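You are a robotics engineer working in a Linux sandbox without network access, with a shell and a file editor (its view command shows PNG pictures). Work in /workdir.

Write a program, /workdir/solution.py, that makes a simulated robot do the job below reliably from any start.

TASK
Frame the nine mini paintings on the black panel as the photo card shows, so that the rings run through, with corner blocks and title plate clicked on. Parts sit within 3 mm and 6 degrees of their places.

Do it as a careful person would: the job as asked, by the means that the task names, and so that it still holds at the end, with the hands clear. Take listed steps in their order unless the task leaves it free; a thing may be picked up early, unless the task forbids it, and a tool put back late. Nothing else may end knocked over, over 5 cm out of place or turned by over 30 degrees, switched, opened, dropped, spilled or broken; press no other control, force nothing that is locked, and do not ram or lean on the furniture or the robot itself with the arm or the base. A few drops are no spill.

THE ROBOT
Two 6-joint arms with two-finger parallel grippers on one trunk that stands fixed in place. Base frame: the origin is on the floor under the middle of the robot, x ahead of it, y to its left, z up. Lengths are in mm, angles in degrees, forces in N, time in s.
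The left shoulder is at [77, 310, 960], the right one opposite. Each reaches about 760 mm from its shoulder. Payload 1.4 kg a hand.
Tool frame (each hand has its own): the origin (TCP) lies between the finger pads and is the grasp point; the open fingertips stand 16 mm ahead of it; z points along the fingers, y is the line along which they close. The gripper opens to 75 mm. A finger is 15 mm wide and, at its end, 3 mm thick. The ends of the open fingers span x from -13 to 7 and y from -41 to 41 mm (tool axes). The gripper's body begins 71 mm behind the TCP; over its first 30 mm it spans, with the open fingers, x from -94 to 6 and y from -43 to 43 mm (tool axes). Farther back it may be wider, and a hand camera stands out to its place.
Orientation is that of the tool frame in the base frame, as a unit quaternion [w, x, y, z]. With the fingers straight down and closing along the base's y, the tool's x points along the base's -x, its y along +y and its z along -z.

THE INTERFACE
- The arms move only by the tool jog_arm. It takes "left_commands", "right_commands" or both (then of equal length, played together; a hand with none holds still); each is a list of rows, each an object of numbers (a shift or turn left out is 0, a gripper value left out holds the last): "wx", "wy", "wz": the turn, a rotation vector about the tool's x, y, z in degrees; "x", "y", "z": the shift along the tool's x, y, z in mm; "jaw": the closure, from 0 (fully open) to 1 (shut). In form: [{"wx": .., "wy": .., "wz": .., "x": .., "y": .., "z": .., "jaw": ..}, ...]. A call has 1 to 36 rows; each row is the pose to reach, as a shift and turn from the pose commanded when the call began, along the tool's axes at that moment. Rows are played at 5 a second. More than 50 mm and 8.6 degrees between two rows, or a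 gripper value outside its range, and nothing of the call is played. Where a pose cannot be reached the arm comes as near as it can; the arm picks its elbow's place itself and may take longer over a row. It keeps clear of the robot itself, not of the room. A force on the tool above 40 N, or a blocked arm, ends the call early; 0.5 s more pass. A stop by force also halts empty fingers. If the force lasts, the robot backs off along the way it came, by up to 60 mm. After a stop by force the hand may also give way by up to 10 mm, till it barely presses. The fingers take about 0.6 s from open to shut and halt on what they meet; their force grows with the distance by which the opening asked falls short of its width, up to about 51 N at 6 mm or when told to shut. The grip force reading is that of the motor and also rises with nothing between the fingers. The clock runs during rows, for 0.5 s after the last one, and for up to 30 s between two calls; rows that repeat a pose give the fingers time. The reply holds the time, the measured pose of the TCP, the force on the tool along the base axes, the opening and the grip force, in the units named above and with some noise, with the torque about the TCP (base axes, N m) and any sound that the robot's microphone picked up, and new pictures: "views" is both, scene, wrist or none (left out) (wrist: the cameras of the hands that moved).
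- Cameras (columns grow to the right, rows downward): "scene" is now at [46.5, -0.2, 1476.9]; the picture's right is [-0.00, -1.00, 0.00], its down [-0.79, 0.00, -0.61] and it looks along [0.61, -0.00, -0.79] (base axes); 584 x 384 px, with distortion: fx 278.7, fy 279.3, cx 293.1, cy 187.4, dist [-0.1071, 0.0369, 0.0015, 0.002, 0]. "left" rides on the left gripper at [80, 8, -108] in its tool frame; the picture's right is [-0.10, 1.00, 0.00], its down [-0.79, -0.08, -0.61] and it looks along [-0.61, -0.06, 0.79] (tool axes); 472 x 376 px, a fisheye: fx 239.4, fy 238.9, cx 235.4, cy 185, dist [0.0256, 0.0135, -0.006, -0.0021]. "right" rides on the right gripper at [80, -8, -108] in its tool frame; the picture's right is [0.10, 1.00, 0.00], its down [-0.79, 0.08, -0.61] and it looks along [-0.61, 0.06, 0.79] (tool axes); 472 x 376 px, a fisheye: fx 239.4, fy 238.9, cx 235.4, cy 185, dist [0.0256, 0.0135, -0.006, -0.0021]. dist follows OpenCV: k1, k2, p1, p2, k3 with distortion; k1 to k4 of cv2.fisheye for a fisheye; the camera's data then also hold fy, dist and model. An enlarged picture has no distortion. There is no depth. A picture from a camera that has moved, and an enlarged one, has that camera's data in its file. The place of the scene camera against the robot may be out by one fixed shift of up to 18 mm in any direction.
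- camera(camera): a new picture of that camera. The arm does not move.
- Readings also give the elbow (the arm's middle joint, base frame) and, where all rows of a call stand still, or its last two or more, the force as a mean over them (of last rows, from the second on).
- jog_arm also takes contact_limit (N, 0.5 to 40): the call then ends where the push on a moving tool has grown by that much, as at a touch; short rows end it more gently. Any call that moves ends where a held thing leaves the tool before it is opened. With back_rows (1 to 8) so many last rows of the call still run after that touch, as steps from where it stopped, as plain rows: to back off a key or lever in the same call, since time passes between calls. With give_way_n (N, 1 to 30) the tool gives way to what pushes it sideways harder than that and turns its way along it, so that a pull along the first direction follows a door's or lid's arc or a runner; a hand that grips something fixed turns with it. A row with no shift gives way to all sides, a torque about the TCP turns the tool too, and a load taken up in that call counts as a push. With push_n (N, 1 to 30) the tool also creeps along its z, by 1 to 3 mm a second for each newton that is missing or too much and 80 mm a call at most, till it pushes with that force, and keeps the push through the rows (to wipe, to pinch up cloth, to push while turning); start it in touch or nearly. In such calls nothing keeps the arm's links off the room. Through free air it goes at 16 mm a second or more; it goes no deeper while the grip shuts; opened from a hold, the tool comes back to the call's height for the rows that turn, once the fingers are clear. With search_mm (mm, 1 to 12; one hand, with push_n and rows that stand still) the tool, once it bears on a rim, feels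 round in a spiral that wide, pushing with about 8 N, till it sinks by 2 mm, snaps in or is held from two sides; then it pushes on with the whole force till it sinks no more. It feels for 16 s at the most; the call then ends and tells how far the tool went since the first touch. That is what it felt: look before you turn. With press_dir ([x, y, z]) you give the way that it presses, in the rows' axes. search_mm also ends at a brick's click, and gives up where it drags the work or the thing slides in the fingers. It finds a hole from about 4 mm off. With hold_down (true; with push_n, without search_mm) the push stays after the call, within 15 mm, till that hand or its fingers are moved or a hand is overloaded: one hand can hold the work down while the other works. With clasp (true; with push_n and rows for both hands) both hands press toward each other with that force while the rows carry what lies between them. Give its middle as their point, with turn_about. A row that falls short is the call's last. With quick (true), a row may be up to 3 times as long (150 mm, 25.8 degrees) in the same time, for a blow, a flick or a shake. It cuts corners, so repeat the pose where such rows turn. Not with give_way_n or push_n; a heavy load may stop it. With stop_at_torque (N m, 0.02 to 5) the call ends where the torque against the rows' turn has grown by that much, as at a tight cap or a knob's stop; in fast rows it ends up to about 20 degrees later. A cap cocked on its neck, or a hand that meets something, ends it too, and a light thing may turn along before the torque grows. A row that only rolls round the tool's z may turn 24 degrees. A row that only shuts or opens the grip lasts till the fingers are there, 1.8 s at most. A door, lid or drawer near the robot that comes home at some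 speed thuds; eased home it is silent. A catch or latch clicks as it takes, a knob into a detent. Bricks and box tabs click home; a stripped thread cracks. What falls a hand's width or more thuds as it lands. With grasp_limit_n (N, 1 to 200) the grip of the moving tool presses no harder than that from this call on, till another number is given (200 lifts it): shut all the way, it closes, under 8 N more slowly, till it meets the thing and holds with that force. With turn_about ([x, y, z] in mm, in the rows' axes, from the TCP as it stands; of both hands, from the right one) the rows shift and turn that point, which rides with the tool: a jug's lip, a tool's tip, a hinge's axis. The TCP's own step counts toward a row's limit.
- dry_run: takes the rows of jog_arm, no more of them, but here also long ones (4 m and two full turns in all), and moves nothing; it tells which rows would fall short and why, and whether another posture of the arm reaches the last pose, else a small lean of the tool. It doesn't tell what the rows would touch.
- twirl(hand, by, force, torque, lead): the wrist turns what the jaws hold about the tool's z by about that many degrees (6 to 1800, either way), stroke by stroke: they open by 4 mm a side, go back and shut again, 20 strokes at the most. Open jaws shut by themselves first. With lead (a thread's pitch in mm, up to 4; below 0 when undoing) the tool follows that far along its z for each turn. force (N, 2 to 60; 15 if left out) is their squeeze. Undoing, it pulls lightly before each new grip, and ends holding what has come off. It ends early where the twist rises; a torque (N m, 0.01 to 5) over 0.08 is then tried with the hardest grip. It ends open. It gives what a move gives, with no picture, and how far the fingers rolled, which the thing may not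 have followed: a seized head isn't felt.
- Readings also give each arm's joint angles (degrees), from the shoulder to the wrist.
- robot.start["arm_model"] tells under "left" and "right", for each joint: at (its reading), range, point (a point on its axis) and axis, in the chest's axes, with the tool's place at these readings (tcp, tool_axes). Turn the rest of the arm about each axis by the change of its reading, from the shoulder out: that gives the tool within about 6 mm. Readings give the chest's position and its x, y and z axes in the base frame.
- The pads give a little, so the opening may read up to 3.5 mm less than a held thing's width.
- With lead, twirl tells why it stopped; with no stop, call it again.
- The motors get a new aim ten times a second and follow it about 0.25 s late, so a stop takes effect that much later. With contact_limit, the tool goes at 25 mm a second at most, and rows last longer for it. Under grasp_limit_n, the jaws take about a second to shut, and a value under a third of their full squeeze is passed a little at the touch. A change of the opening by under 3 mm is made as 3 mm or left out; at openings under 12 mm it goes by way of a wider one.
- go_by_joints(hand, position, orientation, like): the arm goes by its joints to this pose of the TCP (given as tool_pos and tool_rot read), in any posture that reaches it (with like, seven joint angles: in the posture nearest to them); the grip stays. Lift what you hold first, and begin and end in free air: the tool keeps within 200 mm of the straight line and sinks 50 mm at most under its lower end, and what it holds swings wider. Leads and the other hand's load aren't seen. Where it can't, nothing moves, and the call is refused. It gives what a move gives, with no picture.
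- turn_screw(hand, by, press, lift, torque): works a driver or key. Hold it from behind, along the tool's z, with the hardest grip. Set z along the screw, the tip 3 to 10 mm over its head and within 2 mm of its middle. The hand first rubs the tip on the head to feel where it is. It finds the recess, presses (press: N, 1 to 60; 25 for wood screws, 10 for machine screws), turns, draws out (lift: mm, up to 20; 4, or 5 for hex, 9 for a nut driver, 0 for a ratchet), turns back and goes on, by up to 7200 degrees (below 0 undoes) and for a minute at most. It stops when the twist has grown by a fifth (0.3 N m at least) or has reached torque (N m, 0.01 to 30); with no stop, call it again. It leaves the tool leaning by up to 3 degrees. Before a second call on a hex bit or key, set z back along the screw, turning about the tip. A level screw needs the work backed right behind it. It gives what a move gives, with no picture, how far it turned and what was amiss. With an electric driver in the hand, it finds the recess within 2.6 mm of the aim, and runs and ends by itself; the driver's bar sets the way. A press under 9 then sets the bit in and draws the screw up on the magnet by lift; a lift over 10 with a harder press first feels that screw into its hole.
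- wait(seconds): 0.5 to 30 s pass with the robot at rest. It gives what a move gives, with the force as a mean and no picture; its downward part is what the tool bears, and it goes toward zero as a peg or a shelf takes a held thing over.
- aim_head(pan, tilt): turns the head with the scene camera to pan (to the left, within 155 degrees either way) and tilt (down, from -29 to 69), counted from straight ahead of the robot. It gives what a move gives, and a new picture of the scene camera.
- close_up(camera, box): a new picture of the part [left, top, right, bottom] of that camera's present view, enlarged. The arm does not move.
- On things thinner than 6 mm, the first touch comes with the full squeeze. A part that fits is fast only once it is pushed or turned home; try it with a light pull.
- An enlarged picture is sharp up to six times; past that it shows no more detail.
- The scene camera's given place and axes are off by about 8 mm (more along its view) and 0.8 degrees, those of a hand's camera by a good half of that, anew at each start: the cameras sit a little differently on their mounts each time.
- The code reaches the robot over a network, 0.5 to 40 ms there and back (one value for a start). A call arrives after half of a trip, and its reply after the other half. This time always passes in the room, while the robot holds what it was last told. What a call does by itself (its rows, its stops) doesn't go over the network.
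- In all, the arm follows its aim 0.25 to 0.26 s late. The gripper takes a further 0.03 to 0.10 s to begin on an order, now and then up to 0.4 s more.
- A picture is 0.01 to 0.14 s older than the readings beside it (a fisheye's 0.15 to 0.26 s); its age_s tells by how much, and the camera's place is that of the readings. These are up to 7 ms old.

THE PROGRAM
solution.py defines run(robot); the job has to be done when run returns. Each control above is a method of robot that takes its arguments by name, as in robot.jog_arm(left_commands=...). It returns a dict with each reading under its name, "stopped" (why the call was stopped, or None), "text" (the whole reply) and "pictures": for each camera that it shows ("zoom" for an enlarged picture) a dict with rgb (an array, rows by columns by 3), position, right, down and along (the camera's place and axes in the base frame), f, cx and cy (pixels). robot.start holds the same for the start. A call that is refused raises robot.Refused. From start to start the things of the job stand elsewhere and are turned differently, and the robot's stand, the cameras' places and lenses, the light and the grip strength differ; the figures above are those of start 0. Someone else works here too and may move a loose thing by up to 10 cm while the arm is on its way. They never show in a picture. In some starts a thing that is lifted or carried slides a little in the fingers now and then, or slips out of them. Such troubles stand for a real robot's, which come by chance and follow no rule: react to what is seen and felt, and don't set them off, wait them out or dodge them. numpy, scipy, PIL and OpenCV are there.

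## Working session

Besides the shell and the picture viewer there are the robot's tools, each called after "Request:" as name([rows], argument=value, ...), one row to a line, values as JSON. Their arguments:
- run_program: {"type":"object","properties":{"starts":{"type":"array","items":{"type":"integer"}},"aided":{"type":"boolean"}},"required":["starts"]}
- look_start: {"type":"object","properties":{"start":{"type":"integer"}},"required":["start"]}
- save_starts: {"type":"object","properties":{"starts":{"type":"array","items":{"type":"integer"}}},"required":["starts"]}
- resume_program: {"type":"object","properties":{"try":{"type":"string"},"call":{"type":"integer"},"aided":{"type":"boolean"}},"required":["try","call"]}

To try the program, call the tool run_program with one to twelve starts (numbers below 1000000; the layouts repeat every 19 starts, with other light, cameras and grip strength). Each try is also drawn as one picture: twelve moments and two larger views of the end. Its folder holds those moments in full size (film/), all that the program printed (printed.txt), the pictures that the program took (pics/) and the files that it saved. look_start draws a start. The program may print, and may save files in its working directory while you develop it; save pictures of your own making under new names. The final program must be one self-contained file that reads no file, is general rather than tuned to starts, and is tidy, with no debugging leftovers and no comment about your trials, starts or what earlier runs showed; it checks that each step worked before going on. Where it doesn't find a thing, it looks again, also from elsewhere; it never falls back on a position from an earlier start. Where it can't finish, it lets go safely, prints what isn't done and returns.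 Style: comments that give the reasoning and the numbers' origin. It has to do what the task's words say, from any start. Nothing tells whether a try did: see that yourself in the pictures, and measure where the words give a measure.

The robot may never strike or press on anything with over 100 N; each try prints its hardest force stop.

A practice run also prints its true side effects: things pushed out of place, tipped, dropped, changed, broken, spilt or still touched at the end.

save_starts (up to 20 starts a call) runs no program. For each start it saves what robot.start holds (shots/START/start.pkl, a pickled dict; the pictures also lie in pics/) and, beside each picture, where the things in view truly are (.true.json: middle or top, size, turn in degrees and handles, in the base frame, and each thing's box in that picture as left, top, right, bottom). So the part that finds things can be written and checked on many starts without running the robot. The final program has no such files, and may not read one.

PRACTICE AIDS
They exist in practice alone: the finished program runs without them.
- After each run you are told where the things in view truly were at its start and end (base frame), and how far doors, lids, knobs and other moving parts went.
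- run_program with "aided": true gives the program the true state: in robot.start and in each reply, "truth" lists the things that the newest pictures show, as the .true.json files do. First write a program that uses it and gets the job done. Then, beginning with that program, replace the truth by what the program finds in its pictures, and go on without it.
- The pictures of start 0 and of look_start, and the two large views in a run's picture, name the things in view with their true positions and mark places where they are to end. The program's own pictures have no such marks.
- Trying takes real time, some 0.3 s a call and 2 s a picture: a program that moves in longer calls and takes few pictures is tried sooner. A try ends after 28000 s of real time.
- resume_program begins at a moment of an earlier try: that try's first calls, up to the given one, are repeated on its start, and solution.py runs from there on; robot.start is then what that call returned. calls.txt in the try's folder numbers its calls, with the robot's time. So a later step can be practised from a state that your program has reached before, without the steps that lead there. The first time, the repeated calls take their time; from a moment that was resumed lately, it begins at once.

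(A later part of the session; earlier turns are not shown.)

```bash
cd /workdir; cat src/20_vision.py
```

```text
# ----------------------------------------------------------------------------
# Pictures, and fitting a shape's edges to them.
# ----------------------------------------------------------------------------

def given_pose(picture):
    """The camera pose that comes with a picture."""
    u, _, vt = np.linalg.svd(np.array([picture['right'], picture['down'], picture['along']]).T)
    return pose(u @ vt, picture['position'])


def sample(image, pixels):
    flat = pixels.reshape(-1, 2).astype(np.float32)
    rows = -(-len(flat) // 1024)
    padded = np.zeros((rows * 1024, 2), np.float32)
    padded[:len(flat)] = flat
    values = cv2.remap(image, padded.reshape(rows, 1024, 2), None, cv2.INTER_LINEAR,
                       borderMode=cv2.BORDER_REPLICATE)
    return values.reshape(rows * 1024, -1)[:len(flat)].reshape(*pixels.shape[:-1], -1)


class View:
    """A picture, its lens, the camera's pose, and the robot's own parts in it."""

    def __init__(self, picture, camera, screens=()):
        self.image = picture['rgb'].astype(np.float32)
        self.height, self.width = self.image.shape[:2]
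        self.f = picture['f']
        self.focal = np.array([picture['f'], picture.get('fy', picture['f'])])
        self.centre = np.array([picture['cx'], picture['cy']])
        self.lens, self.dist = picture.get('model'), picture.get('dist')
        self.camera = camera
        self.screens = list(screens)  # (shape, pose in the camera's frame, margin)
        self.slopes = {}

    def project(self, points):
        local = transform(inverse(self.camera), points)
        flat = local[..., :2] / np.maximum(local[..., 2:], 1e-3)
        square = np.minimum((flat ** 2).sum(axis=-1, keepdims=True), 1e6)
        if self.lens == 'fisheye':
            radius = np.sqrt(square) + 1e-9
            angle = np.minimum(np.arctan(radius), 1.35)
            flat = flat / radius * angle * np.polyval([*self.dist[3::-1], 1], angle ** 2)
        elif self.lens:
            flat = flat * (1 + self.dist[0] * square + self.dist[1] * square ** 2)
        return flat * self.focal + self.centre

    def rays(self, pixels):
        """Lines of sight through pixels of a picture without distortion."""
        flat = (np.asarray(pixels, float) - self.centre) / self.focal
        return np.concatenate([flat, np.ones_like(flat[..., :1])], axis=-1) @ self.camera[:3, :3].T

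    def on_level(self, pixels, z):
        rays, eye = self.rays(pixels), self.camera[:3, 3]
        return eye + rays * (z - eye[2]) / np.minimum(rays[..., 2:], -1e-3)

    def inside(self, pixels, border=3):
        result = ((pixels >= border) & (pixels <= (self.width - 1 - border, self.height - 1 - border))).all(axis=-1)
        if self.lens == 'fisheye':  # its corners are dark beyond about one radian
            result &= np.linalg.norm((pixels - self.centre) / self.focal, axis=-1) < 1.0
        return result

    def hidden(self, points, others=()):
        """Which points lie behind the robot's parts or the (shape, pose) pairs in `others`."""
        eye = self.camera[:3, 3]
        screens = [(s, self.camera @ p, m) for s, p, m in self.screens] + [(s, p, 0.0) for s, p in others]
        result = np.zeros(len(points), bool)
        if len(points):
            # Stopping short keeps a point from being hidden by what it rests on.
            short = points + 1.5 * unit(eye - points)
            for shape, frame, margin in screens:
                back = inverse(frame)
                result |= shape.hides(transform(back, eye), transform(back, short), margin)
        return result

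    def outline(self, shape, frame):
        """The pixels that a shape covers."""
        mask = np.zeros((self.height, self.width), np.uint8)
        for solid in shape.solids:
            corners = np.clip(self.project(transform(frame, solid.hull())), -3000, 3000)
            cv2.fillConvexPoly(mask, cv2.convexHull(np.round(corners * 8).astype(np.int32)), 1, shift=3)
        return mask > 0

    def flat(self, frame, width, height, step):
        """The colours of a rectangle about a frame's origin, with its y upward."""
        x, y = (np.arange(step / 2 - side / 2, side / 2, step) for side in (width, height))
        points = transform(frame, np.dstack([*np.meshgrid(x, -y), np.zeros((len(y), len(x)))]))
        pixels = self.project(points)
        blur = max(0.4 * length(pixels[0, 1] - pixels[0, 0]), 0.3)
        return sample(cv2.GaussianBlur(self.image, (0, 0), blur), pixels)

    def slope(self, blur):
        """Colour gradients, scaled so that a step of one grey level gives one."""
        if blur not in self.slopes:
            smooth = cv2.GaussianBlur(self.image, (0, 0), blur)
            scale = math.sqrt(2 * np.pi * (blur ** 2 + 1)) / 8
            self.slopes[blur] = [cv2.Sobel(smooth, -1, dx, 1 - dx, scale=scale) for dx in (1, 0)]
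        return self.slopes[blur]


class Edges:
    """The points on a shape's edges that one view should show."""

    def __init__(self, view, shape, frame, others, spacing=6.0, border=3):
        eye = transform(inverse(frame), view.camera[:3, 3])
        points, along, weights, rim, out = shape.edges_seen(eye, spacing / view.f)
        world = transform(frame, points)
        keep = view.inside(view.project(world), border)
        keep &= (world - view.camera[:3, 3]) @ view.camera[:3, 2] > 10
        keep[keep] = ~view.hidden(world[keep], others)
        self.view, self.points, self.weights, self.rim = view, world[keep], weights[keep], rim[keep]
        self.yellow, self.pixels = shape.yellow, view.project(self.points)
        self.tangents = unit(view.project(self.points + 0.1 * along[keep] @ frame[:3, :3].T) - self.pixels)
        self.normals = self.tangents[:, ::-1] * (1, -1)
        outward = view.project(self.points + 0.1 * out[keep] @ frame[:3, :3].T) - self.pixels
        self.normals *= np.sign((self.normals * outward).sum(axis=1, keepdims=True) + 1e-12)

    def across(self, offsets):
        return self.pixels[:, None] + offsets[None, :, None] * self.normals[:, None]

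    def colours(self, offsets):
        line = self.across(offsets)
        return sample(self.view.image, np.stack([line + k * self.tangents[:, None] for k in range(-2, 3)])).mean(axis=0)

    def steps(self, reach):
        """Colour steps across the edges: their offsets in pixels and their clearness, 0 to 1."""
        offsets, colours = np.arange(-reach, reach + 1), self.colours(np.arange(-reach - 2, reach + 3))
        change = np.linalg.norm(colours[:, 2:] - colours[:, :-2], axis=2)
        before, here, after = change[:, :-2], change[:, 1:-1], change[:, 2:]
        peak = (here > before) & (here >= after) & self.view.inside(self.across(offsets), 1)
        fine = 0.5 * (before - after) / np.minimum(before - 2 * here + after, -1e-6)
        # The grain gives steps of about 6 levels. Sharpening puts a weak echo two
        # pixels beside each strong step; it is no edge.
        echo = here < 0.4 * cv2.dilate(here, np.ones((1, 7), np.uint8))
        clear = here ** 2 / (here ** 2 + 14.0 ** 2)
        if self.yellow:  # hue is blurred over some 3 pixels
            clear *= ramp(tints(self.colours(offsets - 3), self.colours(offsets + 3))[1], 0.05, 0.3)
        return offsets + np.clip(fine, -0.5, 0.5), np.where(peak & ~echo, clear, 0)

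    def jacobian(self, pivot):
        """Pixels across each edge for a shift (mm) and a turn about the pivot (degrees)."""
        by_shift = np.column_stack([((self.view.project(self.points + 0.05 * axis) - self.pixels)
                                     * self.normals).sum(axis=1) / 0.05 for axis in np.eye(3)])
        return np.hstack([by_shift, np.radians(np.cross(self.points - pivot, by_shift))])


class Fit:
    """A fitted pose, the share of its edges that was found, and how sure it is."""

    def __init__(self, frame, support=0.0, count=0, covariance=None):
        self.pose, self.support, self.count = frame, support, count
        self.covariance = np.eye(6) * 1e4 if covariance is None else covariance


def refine(shape, frame, views, spread, others=(), reaches=(10, 5, 3, 3), pivot=None, prior=None):
    """Moves a shape until its edges lie on the pictures' edges.

    `spread` holds how far the prior pose may be off: three shifts and three
    turns about the pivot, along the base axes.
    """
    prior = frame if prior is None else prior
    anchor = transform(inverse(prior), prior[:3, 3] if pivot is None else pivot)
    stiffness = np.diag(1 / np.asarray(spread, float) ** 2)
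    result = Fit(frame)
    for reach in reaches:
        seen = [e for e in (Edges(v, shape, frame, others) for v in views) if len(e.points)]
        if sum(len(e.points) for e in seen) < 8:
            return Fit(frame)
        centre = transform(frame, anchor)
        jacobian = np.vstack([e.jacobian(centre) for e in seen])
        weights = np.concatenate([e.weights for e in seen])
        offsets, clear = (np.vstack(part) for part in zip(*(e.steps(reach) for e in seen)))
        drift = np.r_[centre - transform(prior, anchor), rotation_vector(frame[:3, :3] @ prior[:3, :3].T)]
        step, rows = np.zeros(6), np.arange(len(weights))
        for width in np.geomspace(reach / 1.5, max(0.8, reach / 5), 7):
            misses = offsets - (jacobian @ step)[:, None]
            votes = clear * np.exp(-0.5 * (misses / width) ** 2)
            best = votes.argmax(axis=1)
            # Neighbouring points err together, so each counts as 1.5 px of error.
            trust = weights * votes[rows, best] / max(1.5, width) ** 2
            normal = jacobian.T @ (jacobian * trust[:, None]) + stiffness
            step += np.linalg.solve(normal, jacobian.T @ (trust * misses[rows, best]) - stiffness @ (drift + step))
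        frame = shift(*step[:3]) @ turn_about(step[3:], centre) @ frame
        found = (clear * np.exp(-0.5 * ((offsets - (jacobian @ step)[:, None]) / 1.2) ** 2)).max(axis=1)
        result = Fit(frame, float(weights @ found / weights.sum()), len(weights), np.linalg.inv(normal))
    return result


def edge_scores(view, pixels, normals, weights, blur):
    """Mean clearness of the edges across the normals, for each row of pixels."""
    across, down = (sample(s, pixels) for s in view.slope(blur))
    nx, ny = normals[..., :1], normals[..., 1:]
    right = ((across * nx + down * ny) ** 2).sum(axis=-1)
    wrong = ((across * ny - down * nx) ** 2).sum(axis=-1)
    clear = right / (right + 3 * wrong + 25.0 ** 2) * view.inside(pixels, 1)
    return clear @ weights / weights.sum()


def moved_scores(view, shape, frame, moves, others=(), blur=1.2):
    """How well a shape lies on edges after each of these shifts."""
    edges = Edges(view, shape, frame, others, spacing=4.0)
    if len(edges.points) < 8:
        return np.zeros(len(moves))
    some = slice(None, None, 1 + len(edges.points) // 90)
    return edge_scores(view, view.project(edges.points[some] + moves[:, None]), edges.normals[some], edges.weights[some], blur)


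def slide_guesses(shape, frame, view, others, angle, count=3, rolls=(0,), scales=(1,)):
    """Poses that lay the shape on edges when it is slid over the picture by up to `angle`."""
    edges = Edges(view, shape, frame, others, spacing=9.0, border=0)
    if len(edges.points) < 8:
        return [frame]
    some = slice(None, None, 1 + len(edges.points) // 160)
    points, normals, weights = edges.points[some], edges.normals[some], edges.weights[some]
    eye, middle = view.camera[:3, 3], points.mean(axis=0)
    ray = unit(middle - eye)
    first = unit(np.cross(ray, view.camera[:3, 1]))
    second = np.cross(ray, first)
    stride = max(angle / 10, math.degrees(2.5 / view.f))
    blur = round(min(5.0, max(1.5, 0.6 * math.radians(stride) * view.f)))
    ticks = np.arange(-math.ceil(angle / stride), math.ceil(angle / stride) + 1) * stride
    grid = np.array([(a, b) for a in ticks for b in ticks if math.hypot(a, b) <= angle + stride / 2])
    swings = Rotation.from_rotvec(np.radians(grid @ [first, second])).as_matrix()
    found = []
    for roll, scale in itertools.product(rolls, scales):
        change = shift(*(middle - eye) * (scale - 1)) @ turn_about(ray * roll, eye)
        moved = np.einsum('nij,pj->npi', swings, transform(change, points) - eye) + eye
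        scores = edge_scores(view, view.project(moved), normals, weights, blur)
        found += [(scores[i], grid[i], pose(swings[i], eye - swings[i] @ eye) @ change)
                  for i in np.argsort(-scores)[:25]]
    chosen = []
    for _, place, change in sorted(found, key=lambda item: -item[0]):
        if len(chosen) < count and all(length(place - other) > 1.5 * stride for other, _ in chosen):
            chosen.append((place, change))
    return [change @ frame for _, change in chosen]
```

```bash
cd /workdir; cat src/30_arm.py src/40_card.py
```

```text
# ----------------------------------------------------------------------------
# One arm: its kinematics, where it truly is, and its moves.
# ----------------------------------------------------------------------------

# Link lengths, from robot.start['arm_model'].
SHOULDER_OFFSET, UPPER_ARM, FOREARM, ELBOW_ZERO = 20.0, 264.0, 252.2, 13.8
WRIST_LINK, WRIST_TO_TCP = 74.0, np.array([44.6, 0.0, 166.0])


class Posture:
    """The joint angles that give a tool pose (or many), and how far they are from their limits."""

    def __init__(self, base, tool):
        self.base, self.tool = base, tool
        self.wrist = tool[..., :3, 3] - tool[..., :3, :3] @ WRIST_TO_TCP
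        x, y, z = np.moveaxis(self.wrist - base, -1, 0)
        azimuth = np.arctan2(y, x)
        cos, sin = np.cos(azimuth)[..., None], np.sin(azimuth)[..., None]
        # The tool's three axes: their parts outward in the arm's plane, beside it and upward.
        out = cos * tool[..., 0, :3] + sin * tool[..., 1, :3]
        side, up = cos * tool[..., 1, :3] - sin * tool[..., 0, :3], tool[..., 2, :3]
        pitch = np.arctan2(out[..., 2], up[..., 2]) % (2 * np.pi)
        hinge = np.cos(pitch)[..., None] * out - np.sin(pitch)[..., None] * up
        self.radius = np.hypot(x, y) - SHOULDER_OFFSET - WRIST_LINK * np.sin(pitch)
        self.height = z - WRIST_LINK * np.cos(pitch)
        self.stretch = stretch = np.hypot(self.radius, self.height)
        bend = np.arccos(np.clip((stretch ** 2 - UPPER_ARM ** 2 - FOREARM ** 2) / (2 * UPPER_ARM * FOREARM), -1, 1))
        self.lift = (np.arctan2(self.radius, self.height)
                     - np.arctan2(FOREARM * np.sin(bend), UPPER_ARM + FOREARM * np.cos(bend)))
        self.azimuth, self.pitch, self.yaw, self.roll = np.degrees(
            [azimuth, pitch, np.arcsin(np.clip(side[..., 2], -1, 1)), np.arctan2(-hinge[..., 1], hinge[..., 0])])
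        flex = self.pitch - np.degrees(self.lift + bend) - ELBOW_ZERO
        # By dry runs, the trunk is met when the camera or the carriage come back to x = 175,
        # or when the arm swings across it by 70 degrees.
        rear = np.minimum(tool[..., 0, :] @ (90, 0, -122, 1), tool[..., 0, :] @ (-90, 0, -85, 1) - 10)
        # One number for the room left: degrees at a joint, or 2 mm of reach.
        self.room = np.min([(UPPER_ARM + FOREARM - stretch) / 2, (self.radius - 110) / 2, (rear - 170) / 2,
                            88 - abs(flex), 88 - abs(self.yaw), 118 - abs(self.roll),
                            86 - abs(self.azimuth - math.copysign(14, base[1]))], axis=0)

    def knuckle(self):
        """Where the forearm ends."""
        return self.base + rotation((0, 0, self.azimuth)) @ (SHOULDER_OFFSET + self.radius, 0, self.height)

    def error_map(self):
        """How the tool's true pose (shift, turn) depends on the arm's error terms.

        The terms are: six joint zeros; sag of the shoulder, elbow and two wrist
        joints in proportion to their levers; the base's place; a local rest.
        """
        out, side, _ = rotation((0, 0, self.azimuth)).T
        pitch = math.radians(self.pitch)
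        shoulder = self.base + SHOULDER_OFFSET * out
        elbow = shoulder + UPPER_ARM * (math.sin(self.lift) * out + math.cos(self.lift) * Z_AXIS)
        axes = np.array([Z_AXIS, side, side, side, math.cos(pitch) * out - math.sin(pitch) * Z_AXIS, self.tool[:3, 2]])
        pivots = np.array([self.base, shoulder, elbow, self.knuckle(), self.wrist, self.wrist])
        joints = np.vstack([np.radians(np.cross(axes, self.tool[:3, 3] - pivots)).T, axes.T])
        levers = [self.radius / 400 - 1, (pivots[3] - elbow) @ out / 250 - 1,
                  math.sin(pitch), math.sin(math.radians(self.yaw))]
        return np.hstack([joints, joints[:, 1:5] * levers, np.eye(6)[:, :3], np.eye(6)])


def tool_between(base, first, last, share):
    """A tool pose on the way between two postures, with each wrist joint turning evenly."""
    def mix(a, b):
        return a + share * (b - a)
    knuckle = mix(first.knuckle(), last.knuckle())
    link = rotation((0, 0, heading(knuckle - base)))
    # The straight way is bent outward where it would pass close by the shoulder.
    knuckle += link[:, 0] * max(0, min(first.radius, last.radius, 260) + SHOULDER_OFFSET - (knuckle - base) @ link[:, 0])
    link = link @ rotation((0, mix(first.pitch, last.pitch), 0))
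    axes = link @ rotation((-mix(first.yaw, last.yaw), 0, 0)) @ rotation((0, 0, mix(first.roll, last.roll)))
    position = knuckle + WRIST_LINK * link[:, 2] + axes @ WRIST_TO_TCP
    position[2] = max(position[2], mix(first.tool[2, 3], last.tool[2, 3]))
    return pose(axes, position)


def nudged(frame, twist):
    return pose(rotation(twist[3:]) @ frame[:3, :3], frame[:3, 3] + twist[:3])


def twist_between(start, end):
    return np.r_[end[:3, 3] - start[:3, 3], rotation_vector(end[:3, :3] @ start[:3, :3].T)]


class Arm:
    """Poses given to an arm are true ones; it allows for its own errors."""

    # Spread of the error terms: the readings are said to be some mm and 2 to 6 degrees off.
    LOCAL_SPREAD = np.array([1.5, 1.5, 1.5, 0.4, 0.4, 0.4])
    ERROR_SPREAD = np.r_[1, 1, 1, 2.5, 2.5, 2.5, 0.6, 0.6, 1, 1, 12, 12, 8, LOCAL_SPREAD]

    def __init__(self, robot, name):
        self.robot, self.name = robot, name
        start = robot.start
        points = start['arm_model'][name]['point']
        self.base = np.array([points[0][0], points[0][1], points[1][2]]) + start['chest position']
        self.errors = np.zeros(len(self.ERROR_SPREAD))
        self.doubt = np.diag(self.ERROR_SPREAD ** 2)
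        self.failures = []      # tool poses at which a step went wrong
        self.snaps = 0          # clicks heard so far
        self.take(start)
        self.command = self.reading.copy()
        picture = start['pictures'][name]
        self.mount = inverse(self.reading) @ given_pose(picture)
        self.lens = View(picture, np.eye(4))
        self.load = self.hold = None  # the part in the fingers, and its pose in the tool frame

    def take(self, reply):
        w, x, y, z = reply[self.name + '_tool_rot']
        self.reading = pose(Rotation.from_quat([x, y, z, w]).as_matrix(), reply[self.name + '_tool_pos'])
        self.opening = reply[self.name + '_grip_width']
        self.force = np.array(reply[self.name + '_wrist_force'])
        self.reply = reply
        self.listen(reply)

    def listen(self, reply):
        self.snaps += any(word in str(reply.get('heard')) for word in ('snap', 'click'))

    # Where the tool truly is.

    def error_at(self, reading):
        return Posture(self.base, reading).error_map() @ self.errors

    def tool(self):
        return nudged(self.reading, self.error_at(self.reading))

    def as_read(self, tool):
        reading = tool
        for _ in range(3):
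            reading = nudged(tool, -self.error_at(reading))
        return reading

    def spread(self):
        slopes = Posture(self.base, self.reading).error_map()
        return np.sqrt(np.diag(slopes @ self.doubt @ slopes.T))

    def learn(self, tool, covariance):
        """Kalman update of the error terms with a seen tool pose. Gives the weighted surprise."""
        slopes = Posture(self.base, self.reading).error_map()
        weights = np.linalg.inv(slopes @ self.doubt @ slopes.T + covariance)
        surprise = weights @ (twist_between(self.reading, tool) - slopes @ self.errors)
        self.errors += self.doubt @ slopes.T @ surprise
        self.doubt -= self.doubt @ slopes.T @ weights @ slopes @ self.doubt
        return surprise

    def forget(self, distance, angle):
        """Play in the joints makes the local rest fade with every move."""
        keep = np.ones(len(self.errors))
        keep[-6:] = 0.9 * math.exp(-distance / 120 - angle / 40)
        self.errors *= keep
        self.doubt *= np.outer(keep, keep)
        self.doubt[-6:, -6:] += np.diag((1 - keep[-6:] ** 2) * self.LOCAL_SPREAD ** 2)

    def note_failure(self):
        """Other ways are preferred from now on, and the next look searches 4 mm and 0.8 degrees wider."""
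        self.failures.append(self.tool())
        self.doubt += np.diag((self.ERROR_SPREAD / 3) ** 2)

    def points(self, opening=None):
        """Points on the hand and on what it holds."""
        points = gripper_points(self.opening if opening is None else opening)
        return np.vstack([points, transform(self.hold, self.load.kind.skin)]) if self.load else points

    # Moves.

    def jog(self, commands, opening=None, **options):
        """Plays commanded poses, one a row. Tells whether they ran to their end."""
        before = self.reading
        # A row may step 50 mm and 8.6 degrees at the most, and a call has 36 rows.
        commands = [blend(a, b, (k + 1) / count) for a, b in zip([self.command] + commands, commands)
                    for count in [1 + int(max(np.divide(apart(a, b), (48, 8.3))))] for k in range(count)]
        for first in range(0, len(commands), 36):
            rows = []
            for command in commands[first:first + 36]:
                step = inverse(self.command) @ command
                rows.append(dict(zip(('x', 'y', 'z', 'wx', 'wy', 'wz'),
                                     map(float, [*step[:3, 3], *rotation_vector(step)]))))
                if opening is not None:
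                    rows[-1]['jaw'] = float(np.clip(1 - opening / FULL_OPENING, 0, 1))
            self.take(self.robot.jog_arm(**{self.name + '_commands': rows}, **options))
            self.command = command
            if self.reply['stopped'] or 'push_n' in options:
                self.command = self.reading.copy()
                break
        self.forget(*apart(before, self.reading))
        return not (commands and self.reply['stopped'])

    @staticmethod
    def paced(way, step):
        """Poses along way(share) in rows of `step` mm or 7.5 degrees, easing in and out."""
        shares = np.linspace(0, 1, 21)
        poses = [way(share) for share in shares]
        rows = np.cumsum([0] + [max(d / step, a / 7.5, 1e-6) for d, a in map(apart, poses, poses[1:])])
        count = math.ceil(rows[-1] + (rows[-1] > 1.5))
        marks = np.clip((np.arange(1, count + 1) - 0.5) / (count - 1), 0, 1) if count > 2 \
            else np.arange(1, count + 1) / count
        return [way(np.interp(mark * rows[-1], rows, shares)) for mark in marks]

    def line(self, start, end, step):
        return [] if max(apart(start, end)) < 0.02 else self.paced(lambda share: blend(start, end, share), step)

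    def in_reach(self, command):
        posture = Posture(self.base, command)
        excess = max(0.0, posture.stretch - UPPER_ARM - FOREARM + 3)
        return shift(*rotation((0, 0, posture.azimuth))[:, 0] * -excess) @ command

    def route(self, tool, points, level, retreat=0.0):
        """Commands that take the tool up till its points are above the level, across, and down.

        With `retreat` the crossing is made that much nearer to the shoulder.
        """
        start, end = self.command, self.as_read(tool)
        level -= min(self.error_at(start)[2], self.error_at(end)[2])

        def raised(command):
            return self.in_reach(shift(z=max(0.0, level - transform(command, points)[:, 2].min())) @ command)

        def drawn_in(command):
            posture = Posture(self.base, command)
            back = np.clip(posture.radius - 300, 0, retreat)
            return shift(*rotation((0, 0, posture.azimuth))[:, 0] * -back) @ command

        first, last = (Posture(self.base, drawn_in(raised(command))) for command in (start, end))
        rows = self.line(start, raised(start), 25) + self.line(raised(start), first.tool, 35)
        rows += self.paced(lambda share: raised(tool_between(self.base, first, last, share)), 30 if self.load else 42)
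        return rows + self.line(last.tool, raised(end), 35) + self.line(raised(end), end, 20)

    def settle(self):
        """Allows for the gap between where the tool was sent and where it is.

        Friction stops it about 0.6 mm off at random, and making up for all of that
        would overshoot. A gap four times as wide is no chance.
        """
        self.command = blend(self.command, self.reading, 1 if apart(self.command, self.reading)[0] > 2.5 else 0.4)

    def move(self, tool, step=25, opening=None, **options):
        self.settle()
        return self.jog(self.line(self.command, self.as_read(tool), step), opening, **options)

    def push_down(self, force, rows, **options):
        return self.grip(None, rows, push_n=force, press_dir=[float(-value) for value in self.command[2, :3]], **options)

    def grip(self, opening, rows=1, **options):
        return self.jog([self.command] * rows, opening, **options)

    # Its camera.

    def screens(self, load=False, margin=1.5):
        back = inverse(self.mount)
        result = [(gripper_shape(self.opening), back, margin)]
        if load and self.load:
            result.append((self.load.shape, back @ self.hold, margin))
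        return result

    def find_fingers(self):
        """The fingers' fit in the camera's picture, by which it tells where it sits: some way off its given place."""
        picture = self.close_up(np.array(list(itertools.product([0], (-42, 42), (-30, 20)))))
        fingers, view = Shape(*finger_solids(self.opening)), View(picture, self.mount)
        guesses = [guess for scale in np.arange(0.84, 1.17, 0.04)
                   for guess in slide_guesses(fingers, np.eye(4), view, (), 5, 1, scales=[scale])]
        return max((refine(fingers, guess, [view], [5, 5, 5, 0.4, 0.4, 0.4], pivot=self.mount[:3, 3], prior=np.eye(4))
                    for guess in guesses), key=lambda fit: fit.support)

    def close_up(self, points, border=12):
        """An enlarged picture that holds these points of the tool frame, as far as the camera sees them."""
        # A picture is a quarter of a second old, and the soft arm needs as long again to come to rest.
        self.take(self.robot.wait(seconds=0.5))
        pixels = self.lens.project(transform(inverse(self.mount), points))
        box = box_around(pixels, border, self.lens, least=80)
        reply = self.robot.close_up(camera=self.name, box=box)
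        self.listen(reply)
        return reply['pictures']['zoom']

    def view(self, picture, load=False):
        return View(picture, self.tool() @ self.mount, self.screens(load))


def box_around(pixels, border, view, least):
    size = np.array([view.width, view.height])
    low, high = np.clip(pixels.min(axis=0) - border, 0, size), np.clip(pixels.max(axis=0) + border, 0, size)
    half = np.maximum(high - low, least) / 2
    middle = np.clip((low + high) / 2, half, size - half)
    return [int(value) for value in (*(middle - half), *(middle + half))]


# ----------------------------------------------------------------------------
# Colours, and the photo card.
# ----------------------------------------------------------------------------

def tints(colours, grey):
    """Redness, yellowness and lightness against a grey, as logarithms, so that shade tells little."""
    red, green, blue = np.moveaxis(np.log((np.maximum(colours, 0) + 10) / (np.asarray(grey) + 10)), -1, 0)
    return red - green, green - blue, (red + green + blue) / 3


def ramp(values, low, high):
    return np.clip((values - low) / (high - low), 0, 1)


def standardised(values):
    return unit((values - values.mean()).ravel())


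class Card:
    """The photo card: a drawing of the finished panel, in the panel's own proportions."""

    DRAWING = np.array([[-128.0, 128, 0], [128, 128, 0], [128, -160, 0], [-128, -160, 0]])
    FOOT = np.array([0, -176.0, 0])  # the white margin below the drawing is 16 wide

    def __init__(self, view, frame):
        # `frame` lays the drawing at full size on the lines of sight through it.
        self.frame, self.eye = frame, view.camera[:3, 3]
        self.white = np.median(view.flat(frame @ shift(y=136), 200, 6, 3), axis=(0, 1))
        self.cells = [self.hues(view.flat(frame @ shift(*seat[:2, 3]), 44, 44, 4), self.white)
                      for seat in PAINTING.seats]
        self.title = self.script(view, frame @ PLATE.seats[0], 66, 12)

    @classmethod
    def find(cls, view):
        """The dark quadrilateral that has nine coloured cells with black between them, or None."""
        grey = np.log(cv2.GaussianBlur(view.image, (0, 0), 0.7).mean(axis=2) + 10)
        lens = np.array([[view.f, 0, view.centre[0]], [0, view.f, view.centre[1]], [0, 0, 1]])
        ticks = np.abs((np.arange(-94, 96, 4) + PITCH / 2) % PITCH - PITCH / 2) < 25
        pattern = standardised(np.outer(ticks, ticks).astype(float))
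        best, found = 0.6, None
        for level in np.linspace(*np.percentile(grey, (1, 80)), 14):
            for contour in cv2.findContours(np.uint8(grey < level), cv2.RETR_LIST, cv2.CHAIN_APPROX_SIMPLE)[0]:
                corners = cv2.approxPolyDP(cv2.convexHull(contour), 4, True)[:, 0].astype(float)
                if len(corners) != 4 or cv2.contourArea(contour) < (0.12 * view.f) ** 2:
                    continue
                corners = corners[np.argsort(np.arctan2(*(corners - corners.mean(axis=0)).T[::-1]))]
                _, vector, place = cv2.solvePnP(cls.DRAWING, corners, lens, None, flags=cv2.SOLVEPNP_SQPNP)
                frame = view.camera @ pose(cv2.Rodrigues(vector)[0], place[:, 0])
                likeness = pattern @ standardised(np.log(view.flat(frame, 192, 192, 4).max(axis=2) + 10))
                if likeness > best:
                    best, found = likeness, frame
        return None if found is None else cls(view, found)

    def obstacle(self, level):
        """The card and the room behind it, where its stand is. Its foot is on the table."""
        foot = transform(self.frame, self.FOOT)
        scale = (self.eye[2] - level) / (self.eye[2] - foot[2])
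        size = 320 * scale
        frame = pose(self.frame[:3, :3], self.eye + scale * (foot - self.eye))
        return Shape(block(size + 8, size + 8, -40, 4, (0, size / 2))), frame

    @staticmethod
    def hues(colours, grey):
        """Hue as a direction, which glare leaves alone; white and grey are the third axis."""
        red, yellow, _ = tints(colours, grey)
        return unit(np.dstack([red, yellow, np.full_like(red, 0.25)]))

    def likeness(self, view, frame, grey):
        """How like a painting's face is to each cell, for each quarter turn of its frame."""
        face = self.hues(view.flat(frame @ shift(z=PAINTING.size[2]), 44, 44, 4), grey)
        return np.array([[(cell * np.rot90(face, -k)).sum(axis=2).mean() for k in range(4)] for cell in self.cells])

    @staticmethod
    def script(view, frame, width, height):
        """Dark strokes of about a millimetre, without the shade of their ground."""
        grey = np.float32(np.log(view.flat(frame, width, height, 0.5).mean(axis=2) + 10))
        return cv2.GaussianBlur(grey, (0, 0), 6) - cv2.GaussianBlur(grey, (0, 0), 1)

    def title_match(self, view, frame):
        """How like the plate's title is to the card's: about 0.8 the right way round, else 0.4."""
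        face = self.script(view, frame @ shift(z=PLATE.size[2]), 76, 18)
        return max(cv2.matchTemplate(face, cv2.resize(self.title, None, fx=scale, fy=scale), cv2.TM_CCOEFF_NORMED).max()
                   for scale in (0.95, 0.98, 1.01, 1.04, 1.07))
```

```bash
cd /workdir; cat src/45_bench.py
```

```text
# ----------------------------------------------------------------------------
# The table and what is on it, as the head's camera shows them.
# ----------------------------------------------------------------------------

def stitched(tiles):
    """One picture from enlarged parts of the same view."""
    f = float(np.median([tile['f'] for tile in tiles]))
    spans = [(np.array([(0, 0), tile['rgb'].shape[1::-1]]) - (tile['cx'], tile['cy'])) / tile['f'] for tile in tiles]
    low, high = np.min(spans, axis=0)[0], np.max(spans, axis=0)[1]
    flat = np.dstack(np.meshgrid(*(np.arange(a, b, 1 / f) for a, b in zip(low, high))))
    image, depth = np.zeros((*flat.shape[:2], 3), np.uint8), np.full(flat.shape[:2], -np.inf)
    for tile in tiles:
        pixels = np.float32(flat * tile['f'] + (tile['cx'], tile['cy']))
        inner = np.minimum(pixels, np.array(tile['rgb'].shape[1::-1]) - 1 - pixels).min(axis=2)
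        part = cv2.remap(tile['rgb'], pixels, None, cv2.INTER_CUBIC, borderMode=cv2.BORDER_REPLICATE)
        image[inner > depth], depth = part[inner > depth], np.maximum(depth, inner)
    return dict(tiles[0], rgb=image, f=f, fy=f, cx=-low[0] * f, cy=-low[1] * f)


def table_grid(level, step):
    """Level points over all that the arms can reach."""
    x, y = np.meshgrid(np.arange(120, 920, step), np.arange(-860, 860, step), indexing='ij')
    return np.dstack([x, y, np.full(x.shape, level)]).astype(float)


def patches(view, evidence, level, size, count, margin=0.0):
    """Level rectangles that hold more of the evidence than the bands beside them: (middle, yaw)."""
    step = float(np.clip(min(size) / 10, 2.5, 5))
    grid = table_grid(level, step)
    pixels = view.project(grid)
    top = sample(cv2.GaussianBlur(np.float32(evidence), (0, 0), 0.4 * step), pixels)[..., 0]
    rows, columns = (2 * round(side / step / 2) + 1 for side in size)
    down, across = (round((side / 2 + margin) / step + 2) for side in size)
    span = math.ceil(math.hypot(*top.shape))
    best, yaws = np.zeros(top.shape, np.float32), np.zeros(top.shape)
    for yaw in np.arange(0, 90 if size[0] == size[1] else 180, 3 if max(size) > 150 else 10):
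        warp = cv2.getRotationMatrix2D((top.shape[1] / 2, top.shape[0] / 2), -float(yaw), 1)
        warp[:, 2] += (span - np.array(top.shape[::-1])) / 2
        turned = cv2.warpAffine(top, warp, (span, span))
        ends, sides = cv2.blur(turned, (columns, 3)), cv2.blur(turned, (3, rows))
        beside = (np.maximum(np.roll(ends, down, 0), np.roll(ends, -down, 0)) * size[1]
                  + np.maximum(np.roll(sides, across, 1), np.roll(sides, -across, 1)) * size[0]) / sum(size)
        response = cv2.warpAffine(cv2.blur(turned, (columns, rows)) - 0.8 * beside, warp, top.shape[::-1],
                                  flags=cv2.WARP_INVERSE_MAP | cv2.INTER_LINEAR)
        yaws[response > best], best = yaw, np.maximum(best, response)
    best[~view.inside(pixels)] = 0
    found = []
    while len(found) < count and best.max() > 0.04:
        peak = np.unravel_index(best.argmax(), best.shape)
        found.append((grid[peak], yaws[peak]))
        local = (grid - grid[peak]) @ rotation((0, 0, yaws[peak]))
        best[(np.abs(local[..., :2]) < np.array(size) / 2 + min(size) / 3).all(axis=2)] = 0
    return found


class Survey:
    """A view of the whole table, with each pixel's evidence for each kind of thing.

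    The limits lie between the tints of the materials: redness and yellowness are
    about 0.2 and 0.4 for the boards, 0.3 and 0.55 for the rails, 0.3 and 0.2 for
    the corner blocks, and 0.2 and 0.85 for the brass.
    """

    def __init__(self, view, level):
        self.view = view
        smooth = cv2.GaussianBlur(view.image, (0, 0), 0.8)
        colours = sample(smooth, view.project(table_grid(level, 8)[25:85, 45:170])).reshape(-1, 3)
        red, yellow, light = tints(colours, 100)
        # The table's grey fills most of the view; the rest is warmer or darker.
        plain = (red + yellow < np.median(red + yellow)) & (light > np.percentile(light, 30))
        self.grey = np.median(colours[plain], axis=0)
        red, yellow, light = tints(smooth, self.grey)
        dark = ramp(light, -0.3, -0.6)
        paint = np.max([ramp(-red, 0.06, 0.2), ramp(-yellow, 0.06, 0.2), ramp(red, 0.5, 0.65) * (1 - dark),
                        ramp(yellow - 3 * red, 0.3, 0.6), ramp(red - 2 * yellow, 0.2, 0.35) * (1 - dark)], axis=0)
        self.dark = dark
        self.wood = ramp(red + yellow, 0.15, 0.4) * (1 - dark)
        self.evidence = {
            PAINTING: paint,
            PLATE: ramp(yellow - red, 0.28, 0.52) * ramp(red, -0.1, 0) * (1 - dark),
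            CORNER: dark * ramp(red, 0.08, 0.18) * ramp(yellow - red, 0.2, 0.1),
            RAIL: ramp(red + yellow, 0.1, 1.1) * ramp(yellow - red, -0.05, 0.1) * (1 - paint)}

    def share(self, kind, frame):
        """The mean evidence within the outline of a part's topmost solid."""
        covered = self.view.outline(Shape(kind.shape.solids[-1]), frame)
        return float(self.evidence[kind][covered].mean()) if covered.any() else 0.0

    def search(self, shape, frames, reach, count):
        """The best of these poses, each slid over the level by up to `reach` (x, y) to meet edges."""
        found, grid = [], np.array(list(itertools.product(*(np.arange(-r, r + 1, 2.0) for r in reach), [0])))
        for frame in frames:
            moves = grid @ rotation((0, 0, heading(frame[:3, 0]))).T
            scores = moved_scores(self.view, shape, frame, moves)
            found.append((scores.max(), shift(*moves[scores.argmax()]) @ frame))
        return [frame for _, frame in sorted(found, key=lambda item: -item[0])[:count]]


def levelled(frame):
    return pose(rotation(turn_onto(frame[:3, 2], Z_AXIS)) @ frame[:3, :3], frame[:3, 3])


def find_panel(survey, shape, level, doubt):
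    """The panel's fit, when its face is within `doubt` of that level."""
    eye, fits = survey.view.camera[:3, 3], []
    tilt = 2.0 if doubt else 0.2
    for middle, yaw in patches(survey.view, survey.dark, level, (256, 288), 3):
        places = [middle + (middle - eye) * rise / (middle[2] - eye[2]) for rise in np.arange(-doubt, doubt + 1, 15)]
        frames = [shift(*place) @ turn(z=yaw + extra) @ shift(y=16) for place in places for extra in range(0, 360, 90)]
        fits += [refine(shape, frame, [survey.view], [20, 20, 1 + doubt, tilt, tilt, 5])
                 for frame in survey.search(shape, frames, (30, 30), 3)]
        if max((fit.support for fit in fits), default=0) > 0.7:
            break
    return max(fits, key=lambda fit: fit.support, default=Fit(None))


def find_edge(survey, level, panel):
    """The table's near edge, as a frame whose x points onto the table."""
    best = (-1, None)
    for yaw in np.arange(-12, 12.1, 0.5):
        frame = shift(*panel[:2, 3], level) @ turn(z=yaw)
        x, y = np.meshgrid(np.arange(-120, -480, -1.0), np.arange(-400, 401, 10.0), indexing='ij')
        points = transform(frame, np.dstack([x, y, 0 * x]))
        light = np.log(sample(survey.view.image, survey.view.project(points))[..., 2] + 10)
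        # In blue the grey top is much lighter than its wooden rim and the floor.
        drop = np.percentile(light[:-3] - light[3:], 30, axis=1)
        if drop.max() > best[0]:
            best = (drop.max(), frame @ shift(x[np.argmax(drop > 0.7 * drop.max()), 0]))
    return best[1]


class Terrain:
    """A map, in cells of 1 mm, of how high the things stand. Each solid counts as flat-topped."""

    CORNER, SIZE = np.array([60, -900]), (960, 1800)

    def __init__(self, things, level):
        self.maps = {0: np.full(self.SIZE, level, np.float32)}
        hulls = [transform(frame, solid.hull()) for shape, frame in things for solid in shape.solids]
        for hull in sorted(hulls, key=lambda points: points[:, 2].max()):
            outline = cv2.convexHull(np.int32(np.round((hull[:, :2] - self.CORNER)[:, ::-1] * 8)))
            cv2.fillConvexPoly(self.maps[0], outline, float(hull[:, 2].max()), shift=3)

    def at(self, points, margin=0):
        """The greatest height within `margin` of each point; below zero, the least."""
        if margin not in self.maps:
            size = 2 * abs(margin) + 1
            kernel = cv2.getStructuringElement(cv2.MORPH_ELLIPSE if size < 12 else cv2.MORPH_RECT, (size, size))
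            self.maps[margin] = (cv2.dilate if margin > 0 else cv2.erode)(self.maps[0], kernel)
        cells = np.clip(np.round(points[..., :2] - self.CORNER).astype(int), 0, np.array(self.SIZE) - 1)
        return self.maps[margin][cells[..., 0], cells[..., 1]]

    def gap(self, points, margin=0):
        """How far the lowest of the points is above the things."""
        return (points[..., 2] - self.at(points, margin)).min(axis=-1)

    def rest(self, kind, frame, margin=0):
        """The pose in which a part comes to lie here: its middle as low as can be."""
        for _ in range(3):
            points, middle = transform(frame, kind.skin), transform(frame, kind.middle)
            heights = self.at(points, margin)
            if np.ptp(heights) < 0.5:
                break
            arms = np.column_stack([np.ones(len(points)), points[:, :2] - middle[:2]])
            rise, along_x, along_y = linprog([1, 0, 0], -arms, points[:, 2] - heights,
                                             bounds=[(None, None), *[(-0.2, 0.2)] * 2]).x
            frame = shift(z=rise) @ turn_about(np.degrees([along_y, -along_x, 0]), middle) @ frame
        return shift(z=-self.gap(transform(frame, kind.skin), margin)) @ frame


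class Bench:
    """The table, the things that stay on it, and the parts."""

    OVERHANG = 25   # of the panel over the table's edge: no more than its rim, which is 17 to the pegs

    def __init__(self, survey, panel, card):
        self.panel, self.card, self.grey = panel, card, survey.grey
        self.level = panel[2, 3] - PANEL_THICKNESS
        self.edge = find_edge(survey, self.level, panel)
        self.stand = card.obstacle(self.level)
        self.boards, self.parts = [], []
        self.misses = []    # kinds and places for which a hand has looked in vain
        self.find_boards(survey)
        sides = np.vstack([transform(frame, shape.corners) for shape, frame in self.fixtures()])[:, 1]
        self.span = [sides.min(), sides.max()]

    def find_boards(self, survey):
        fits = []
        for middle, yaw in patches(survey.view, survey.wood * self.on_table(survey), self.level + 9, (260, 300), 4):
            frames = [shift(*middle[:2], self.level) @ turn(z=yaw + extra) for extra in (-3, 0, 3)]
            fits += [refine(BOARD, frame, [survey.view], [10, 10, 1, 0.1, 0.1, 5])
                     for frame in survey.search(BOARD, frames, (24, 24), 1)]
        self.boards = [shift(*fit.pose[:2, 3], self.level) @ turn(z=heading(fit.pose[:3, 0]))
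                       for fit in sorted(fits, key=lambda fit: -fit.support)[:2] if fit.support > 0.45]

    def on_table(self, survey):
        """The pixels in which a part may show: not the floor, and not the card."""
        view = survey.view
        floor = Shape(block(600, 3000, 0, 1, (-302, 0)))
        return ~view.outline(floor, self.edge) & ~view.outline(*self.stand)

    def fixtures(self):
        return [(PANEL, self.panel), self.stand] + [(BOARD, frame) for frame in self.boards]

    def things(self, *left_out):
        return self.fixtures() + [(part.shape, part.pose) for part in self.lying() if part not in left_out]

    def terrain(self, *left_out):
        return Terrain(self.things(*left_out), self.level)

    def from_edge(self, points):
        return (points - self.edge[:3, 3]) @ self.edge[:3, 0]

    def within(self, points, margin):
        """Which points are sure to be on the table: its sides lie beyond all that has been seen on it."""
        return (self.from_edge(points) > margin) & (points[..., 1] > self.span[0]) & (points[..., 1] < self.span[1])

    def on_panel(self, part):
        return PANEL.solids[0].distance(transform(inverse(self.panel), part.middle()[None]) * (1, 1, 0))[0] < 1

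    def lying(self):
        return [part for part in self.parts if not part.grip]

    def loose(self):
        return [part for part in self.lying() if part.seat is None]

    def strays(self):
        return [part for part in self.loose() if self.on_panel(part)]

    def open_seats(self, part):
        """The seats that a part may take now. A corner block's cap covers the ends of two rails."""
        def taken(kind):
            return {other.seat for other in self.parts if other.kind is kind}

        def covered(seat):
            points = transform(self.panel @ part.kind.seats[seat], part.kind.skin)
            return any(other.shape.distance(transform(inverse(other.pose), points)).min() < 12
                       for other in self.strays() if other is not part)

        seats = [part.cell] if part.kind is PAINTING else range(len(part.kind.seats))
        return [seat for seat in seats if seat not in taken(part.kind) and not covered(seat)
                and (part.kind is not CORNER or {seat, (seat - 1) % 4} <= taken(RAIL))]

    def near_seats(self, part):
        """The open seats on the robot's half of the panel's rim."""
        return [seat for seat in self.open_seats(part) if part.kind is not PAINTING
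                and (self.panel[:3, :3] @ part.kind.seats[seat][:3, 3]) @ self.edge[:3, 0] < 50]

    def claim_seat(self, part):
        """Takes a part that is found on a seat as seated. A hand has yet to look at it."""
        for seat, yaw in itertools.product(self.open_seats(part), range(0, 360, part.kind.same)):
            frame = self.panel @ part.kind.seats[seat] @ turn(z=yaw)
            distance, angle = apart(frame, part.pose)
            if distance < 4 and angle < 6:
                part.seat, part.pose = seat, frame

    def assembly(self, *left_out):
        """The panel with what sits on it. The parts have some play, so their edges count less."""
        solids = [solid.moved(part.kind.seats[part.seat], 0.4) for part in self.parts
                  if part.seat is not None and part not in left_out for solid in part.shape.solids]
        return Shape(*PANEL.solids, *solids)

    def move_panel(self, frame):
        for part in self.lying():
            if self.on_panel(part):
                part.pose = frame @ inverse(self.panel) @ part.pose
        self.panel = frame

    def station(self):
        """Where the panel is to lie for the work, and the room that it sweeps on the way there.

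        The hands reach all seats upright once the middle pad is 410 mm ahead of the
        robot. For that its rim may jut over the table's edge.
        """
        corners = transform(self.panel, PANEL.solids[0].hull()[:4])
        inward, sideways, _ = self.edge[:3, :3].T
        pull = min(self.from_edge(corners).min() + self.OVERHANG, self.panel[0, 3] - 410)
        ground = Terrain([(BOARD, frame) for frame in self.boards], self.level)
        rim = transform(self.panel, Shape(PANEL.solids[0]).skin(10))
        while pull > 20:
            for aside in sorted(range(-40, 41, 5), key=abs):
                move = aside * sideways - pull * inward
                if ground.at(rim + move, 8).max() < self.level + 1:
                    outline = cv2.convexHull(np.float32(np.vstack([corners, corners + move])[:, :2]))[:, 0]
                    rings = [np.column_stack([outline, np.full(len(outline), self.level + z)]) for z in (0, 40)]
                    return shift(*move) @ self.panel, Shape(Solid(rings, rounding=5))
            pull -= 10
        return None, None

    @staticmethod
    def lyings_near(survey, ground, kind, middle, yaw):
        """Poses of a part in a patch, for each way in which it can lie there."""
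        eye, frames = survey.view.camera[:3, 3], []
        for lying in kind.lyings:
            if kind is RAIL:
                yaws = yaw + np.array([-1.5, 0, 1.5])
            elif kind is PLATE:
                yaws = yaw + np.arange(-10, 11, 5)
            else:
                yaws = np.arange(0, 90 if abs(lying[2, 2]) > 0.9 else 360, 10)
            for extra in yaws:
                frame = turn(z=extra) @ lying @ shift(*-kind.middle)
                height = ground.at(middle) - transform(frame, kind.skin)[:, 2].min()
                place = eye + (middle - eye) * (height - eye[2]) / (middle[2] - eye[2])
                frames.append(shift(*place) @ frame)
        return frames

    def fit_part(self, survey, ground, kind, frames):
        """The best fit of a part from these rough poses, and a score for it."""
        reach = {RAIL: (36, 14), PAINTING: (20, 20)}.get(kind, (10, 10))
        fits, tried, others = [], [], self.things()
        for frame in survey.search(kind.shape, frames, reach, 4):
            sight = unit(transform(frame, kind.middle) - survey.view.camera[:3, 3])
            for margin in (-4, 4):
                guess = ground.rest(kind, frame, margin)
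                rise = (transform(guess, kind.middle) - transform(frame, kind.middle))[2]
                guess = shift(*sight[:2] * rise / sight[2]) @ guess
                if any(d < 1.5 and a < 2 for d, a in (apart(guess, other) for other in tried)):
                    continue
                tried.append(guess)
                tilt = 0.4 if apart(guess, frame)[1] < 0.5 else 3.0
                fit = refine(kind.shape, guess, [survey.view], [5, 5, tilt, tilt, tilt, 8], others,
                             reaches=(5, 3, 3), pivot=transform(guess, kind.middle))
                fits.append((self.score(survey, kind, fit) * self.credit(kind, fit.pose), fit))
        return max(fits, key=lambda item: item[0], default=(0, None))

    def score(self, survey, kind, fit):
        if kind is PAINTING:
            return fit.support * ramp(self.card.likeness(survey.view, fit.pose, survey.grey).max(), 0.5, 0.9)
        return fit.support * ramp(survey.share(kind, fit.pose), 0.1, 0.45)

    def credit(self, kind, frame):
        return 0.7 ** sum(other is kind and length(place - transform(frame, kind.middle)) < 20 for other, place in self.misses)

    def find_parts(self, survey):
        """Looks for the parts that are missing from the list."""
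        known = len(self.parts)
        for kind in KINDS:
            missing = len(kind.seats) - sum(part.kind is kind for part in self.parts)
            if not missing:
                continue
            free = self.on_table(survey)
            for part in self.lying():
                free &= ~survey.view.outline(part.shape, part.pose)
            size, margin = {RAIL: ((195, 24), 6), CORNER: ((38, 38), 8), PLATE: ((80, 22), 2)}.get(kind, ((54, 54), 2))
            level, ground = self.level + 5 + kind.middle[2], self.terrain()
            found = [self.fit_part(survey, ground, kind, self.lyings_near(survey, ground, kind, middle, yaw))
                     for middle, yaw in patches(survey.view, survey.evidence[kind] * free, level, size, missing + 4, margin)]
            for score, fit in sorted(found, key=lambda item: -item[0]):
                if missing and score > 0.3:
                    part = Part(kind, fit.pose)
                    if all(other.shape.distance(transform(inverse(other.pose), part.middle()[None]))[0] > 6
                           for other in self.lying()):
                        self.parts.append(part)
                        self.span = [min(self.span[0], fit.pose[1, 3]), max(self.span[1], fit.pose[1, 3])]
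                        missing -= 1
        self.name_paintings(survey)
        for part in reversed(self.parts[known:]):  # the rails, found last, claim their seats before the blocks
            if part.kind is not PAINTING:
                self.identify(survey.view, part)
            self.claim_seat(part)

    def review(self, survey):
        """Follows the panel, keeps the parts that are still where they were, and looks for the others."""
        assembly = self.assembly()
        fits = [refine(assembly, frame, [survey.view], [10, 10, 0.5, 0.1, 0.1, 3])
                for frame in survey.search(assembly, [self.panel @ turn(z=yaw) for yaw in (-4, -2, 0, 2, 4)], (16, 16), 2)]
        fit = max(fits, key=lambda fit: fit.support, default=Fit(None))
        if fit.support < 0.55:
            fit = find_panel(survey, assembly, self.panel[2, 3], 0)
        if fit.support > 0.45:
            self.move_panel(shift(*fit.pose[:2, 3], self.panel[2, 3]) @ turn(z=heading(fit.pose[:3, 0])))
        for part in self.lying():
            if not survey.view.inside(survey.view.project(part.middle()), 20):
                continue
            fit = refine(part.shape, part.pose, [survey.view], [4, 4, 0.5, 0.5, 0.5, 5], self.things(part), (5, 3, 3))
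            if part.seat is not None:
                part.home &= part.looks > 2 or self.seems_home(survey, part, fit)
            elif self.score(survey, part.kind, fit) * self.credit(part.kind, fit.pose) > 0.55:
                part.pose = fit.pose
            else:
                self.parts.remove(part)
        self.find_parts(survey)

    def seems_home(self, survey, part, fit):
        """Whether a seated part looks right from the head, to which a raised part seems shifted."""
        if part.kind is PAINTING:
            likeness = self.card.likeness(survey.view, part.pose, survey.grey)
            if likeness[part.cell, 0] < likeness.max() - 0.02:
                return False
        distance, angle = apart(fit.pose, part.pose)
        return self.score(survey, part.kind, fit) > 0.3 and distance < 2.5 and angle < 4

    def name_paintings(self, survey):
        """Gives each new painting its cell of the card, and turns its frame the way the card has it."""
        new = [part for part in self.parts if part.kind is PAINTING and part.cell is None]
        cells = sorted(set(range(len(CELLS))) - {part.cell for part in self.parts})
        if new:
            likeness = np.array([self.card.likeness(survey.view, part.pose, survey.grey)[cells] for part in new])
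            for index, choice in zip(*linear_sum_assignment(likeness.max(axis=2), maximize=True)):
                new[index].cell = cells[choice]
                new[index].pose = new[index].pose @ turn(z=90 * likeness[index, choice].argmax())

    def identify(self, view, part):
        """Turns a part's pose to suit its picture, title or holes. Tells whether it was right before."""
        before, cell = part.pose, part.cell
        if part.kind is PAINTING:
            # Glare on the varnish lowers every likeness, so only a clear difference counts.
            likeness = self.card.likeness(view, before, (150, 150, 150))
            if likeness.max() > max(0.85, likeness[cell].max() + 0.08):
                part.cell = int(likeness.max(axis=1).argmax())
                self.parts = [other for other in self.parts if other is part or other.cell != part.cell]
            if likeness[part.cell].max() > max(0.8, likeness[part.cell, 0] + 0.05):
                part.pose = before @ turn(z=90 * likeness[part.cell].argmax())
        elif part.kind is PLATE:
            if self.card.title_match(view, before @ turn(z=180)) > self.card.title_match(view, before) + 0.1:
                part.pose = before @ turn(z=180)
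        elif part.kind is RAIL:
            flipped = before @ shift(z=RAIL.size[2]) @ turn(y=180)
            if self.holes_show(view, part, flipped) > self.holes_show(view, part, before):
                part.pose = flipped
        return part.pose is before and part.cell == cell

    def holes_show(self, view, rail, frame):
        """Above zero if the rail's holes are seen where this pose has them, below if not; zero if out of sight."""
        if frame[:3, 2] @ unit(frame[:3, 3] - view.camera[:3, 3]) < 0.25:
            return 0.0
        fit = refine(HOLES, frame, [view], [2, 2, 2, 0.5, 0.5, 0.5], self.things(rail), reaches=(5, 3))
        return fit.support - 0.4 if fit.count else 0.0
```

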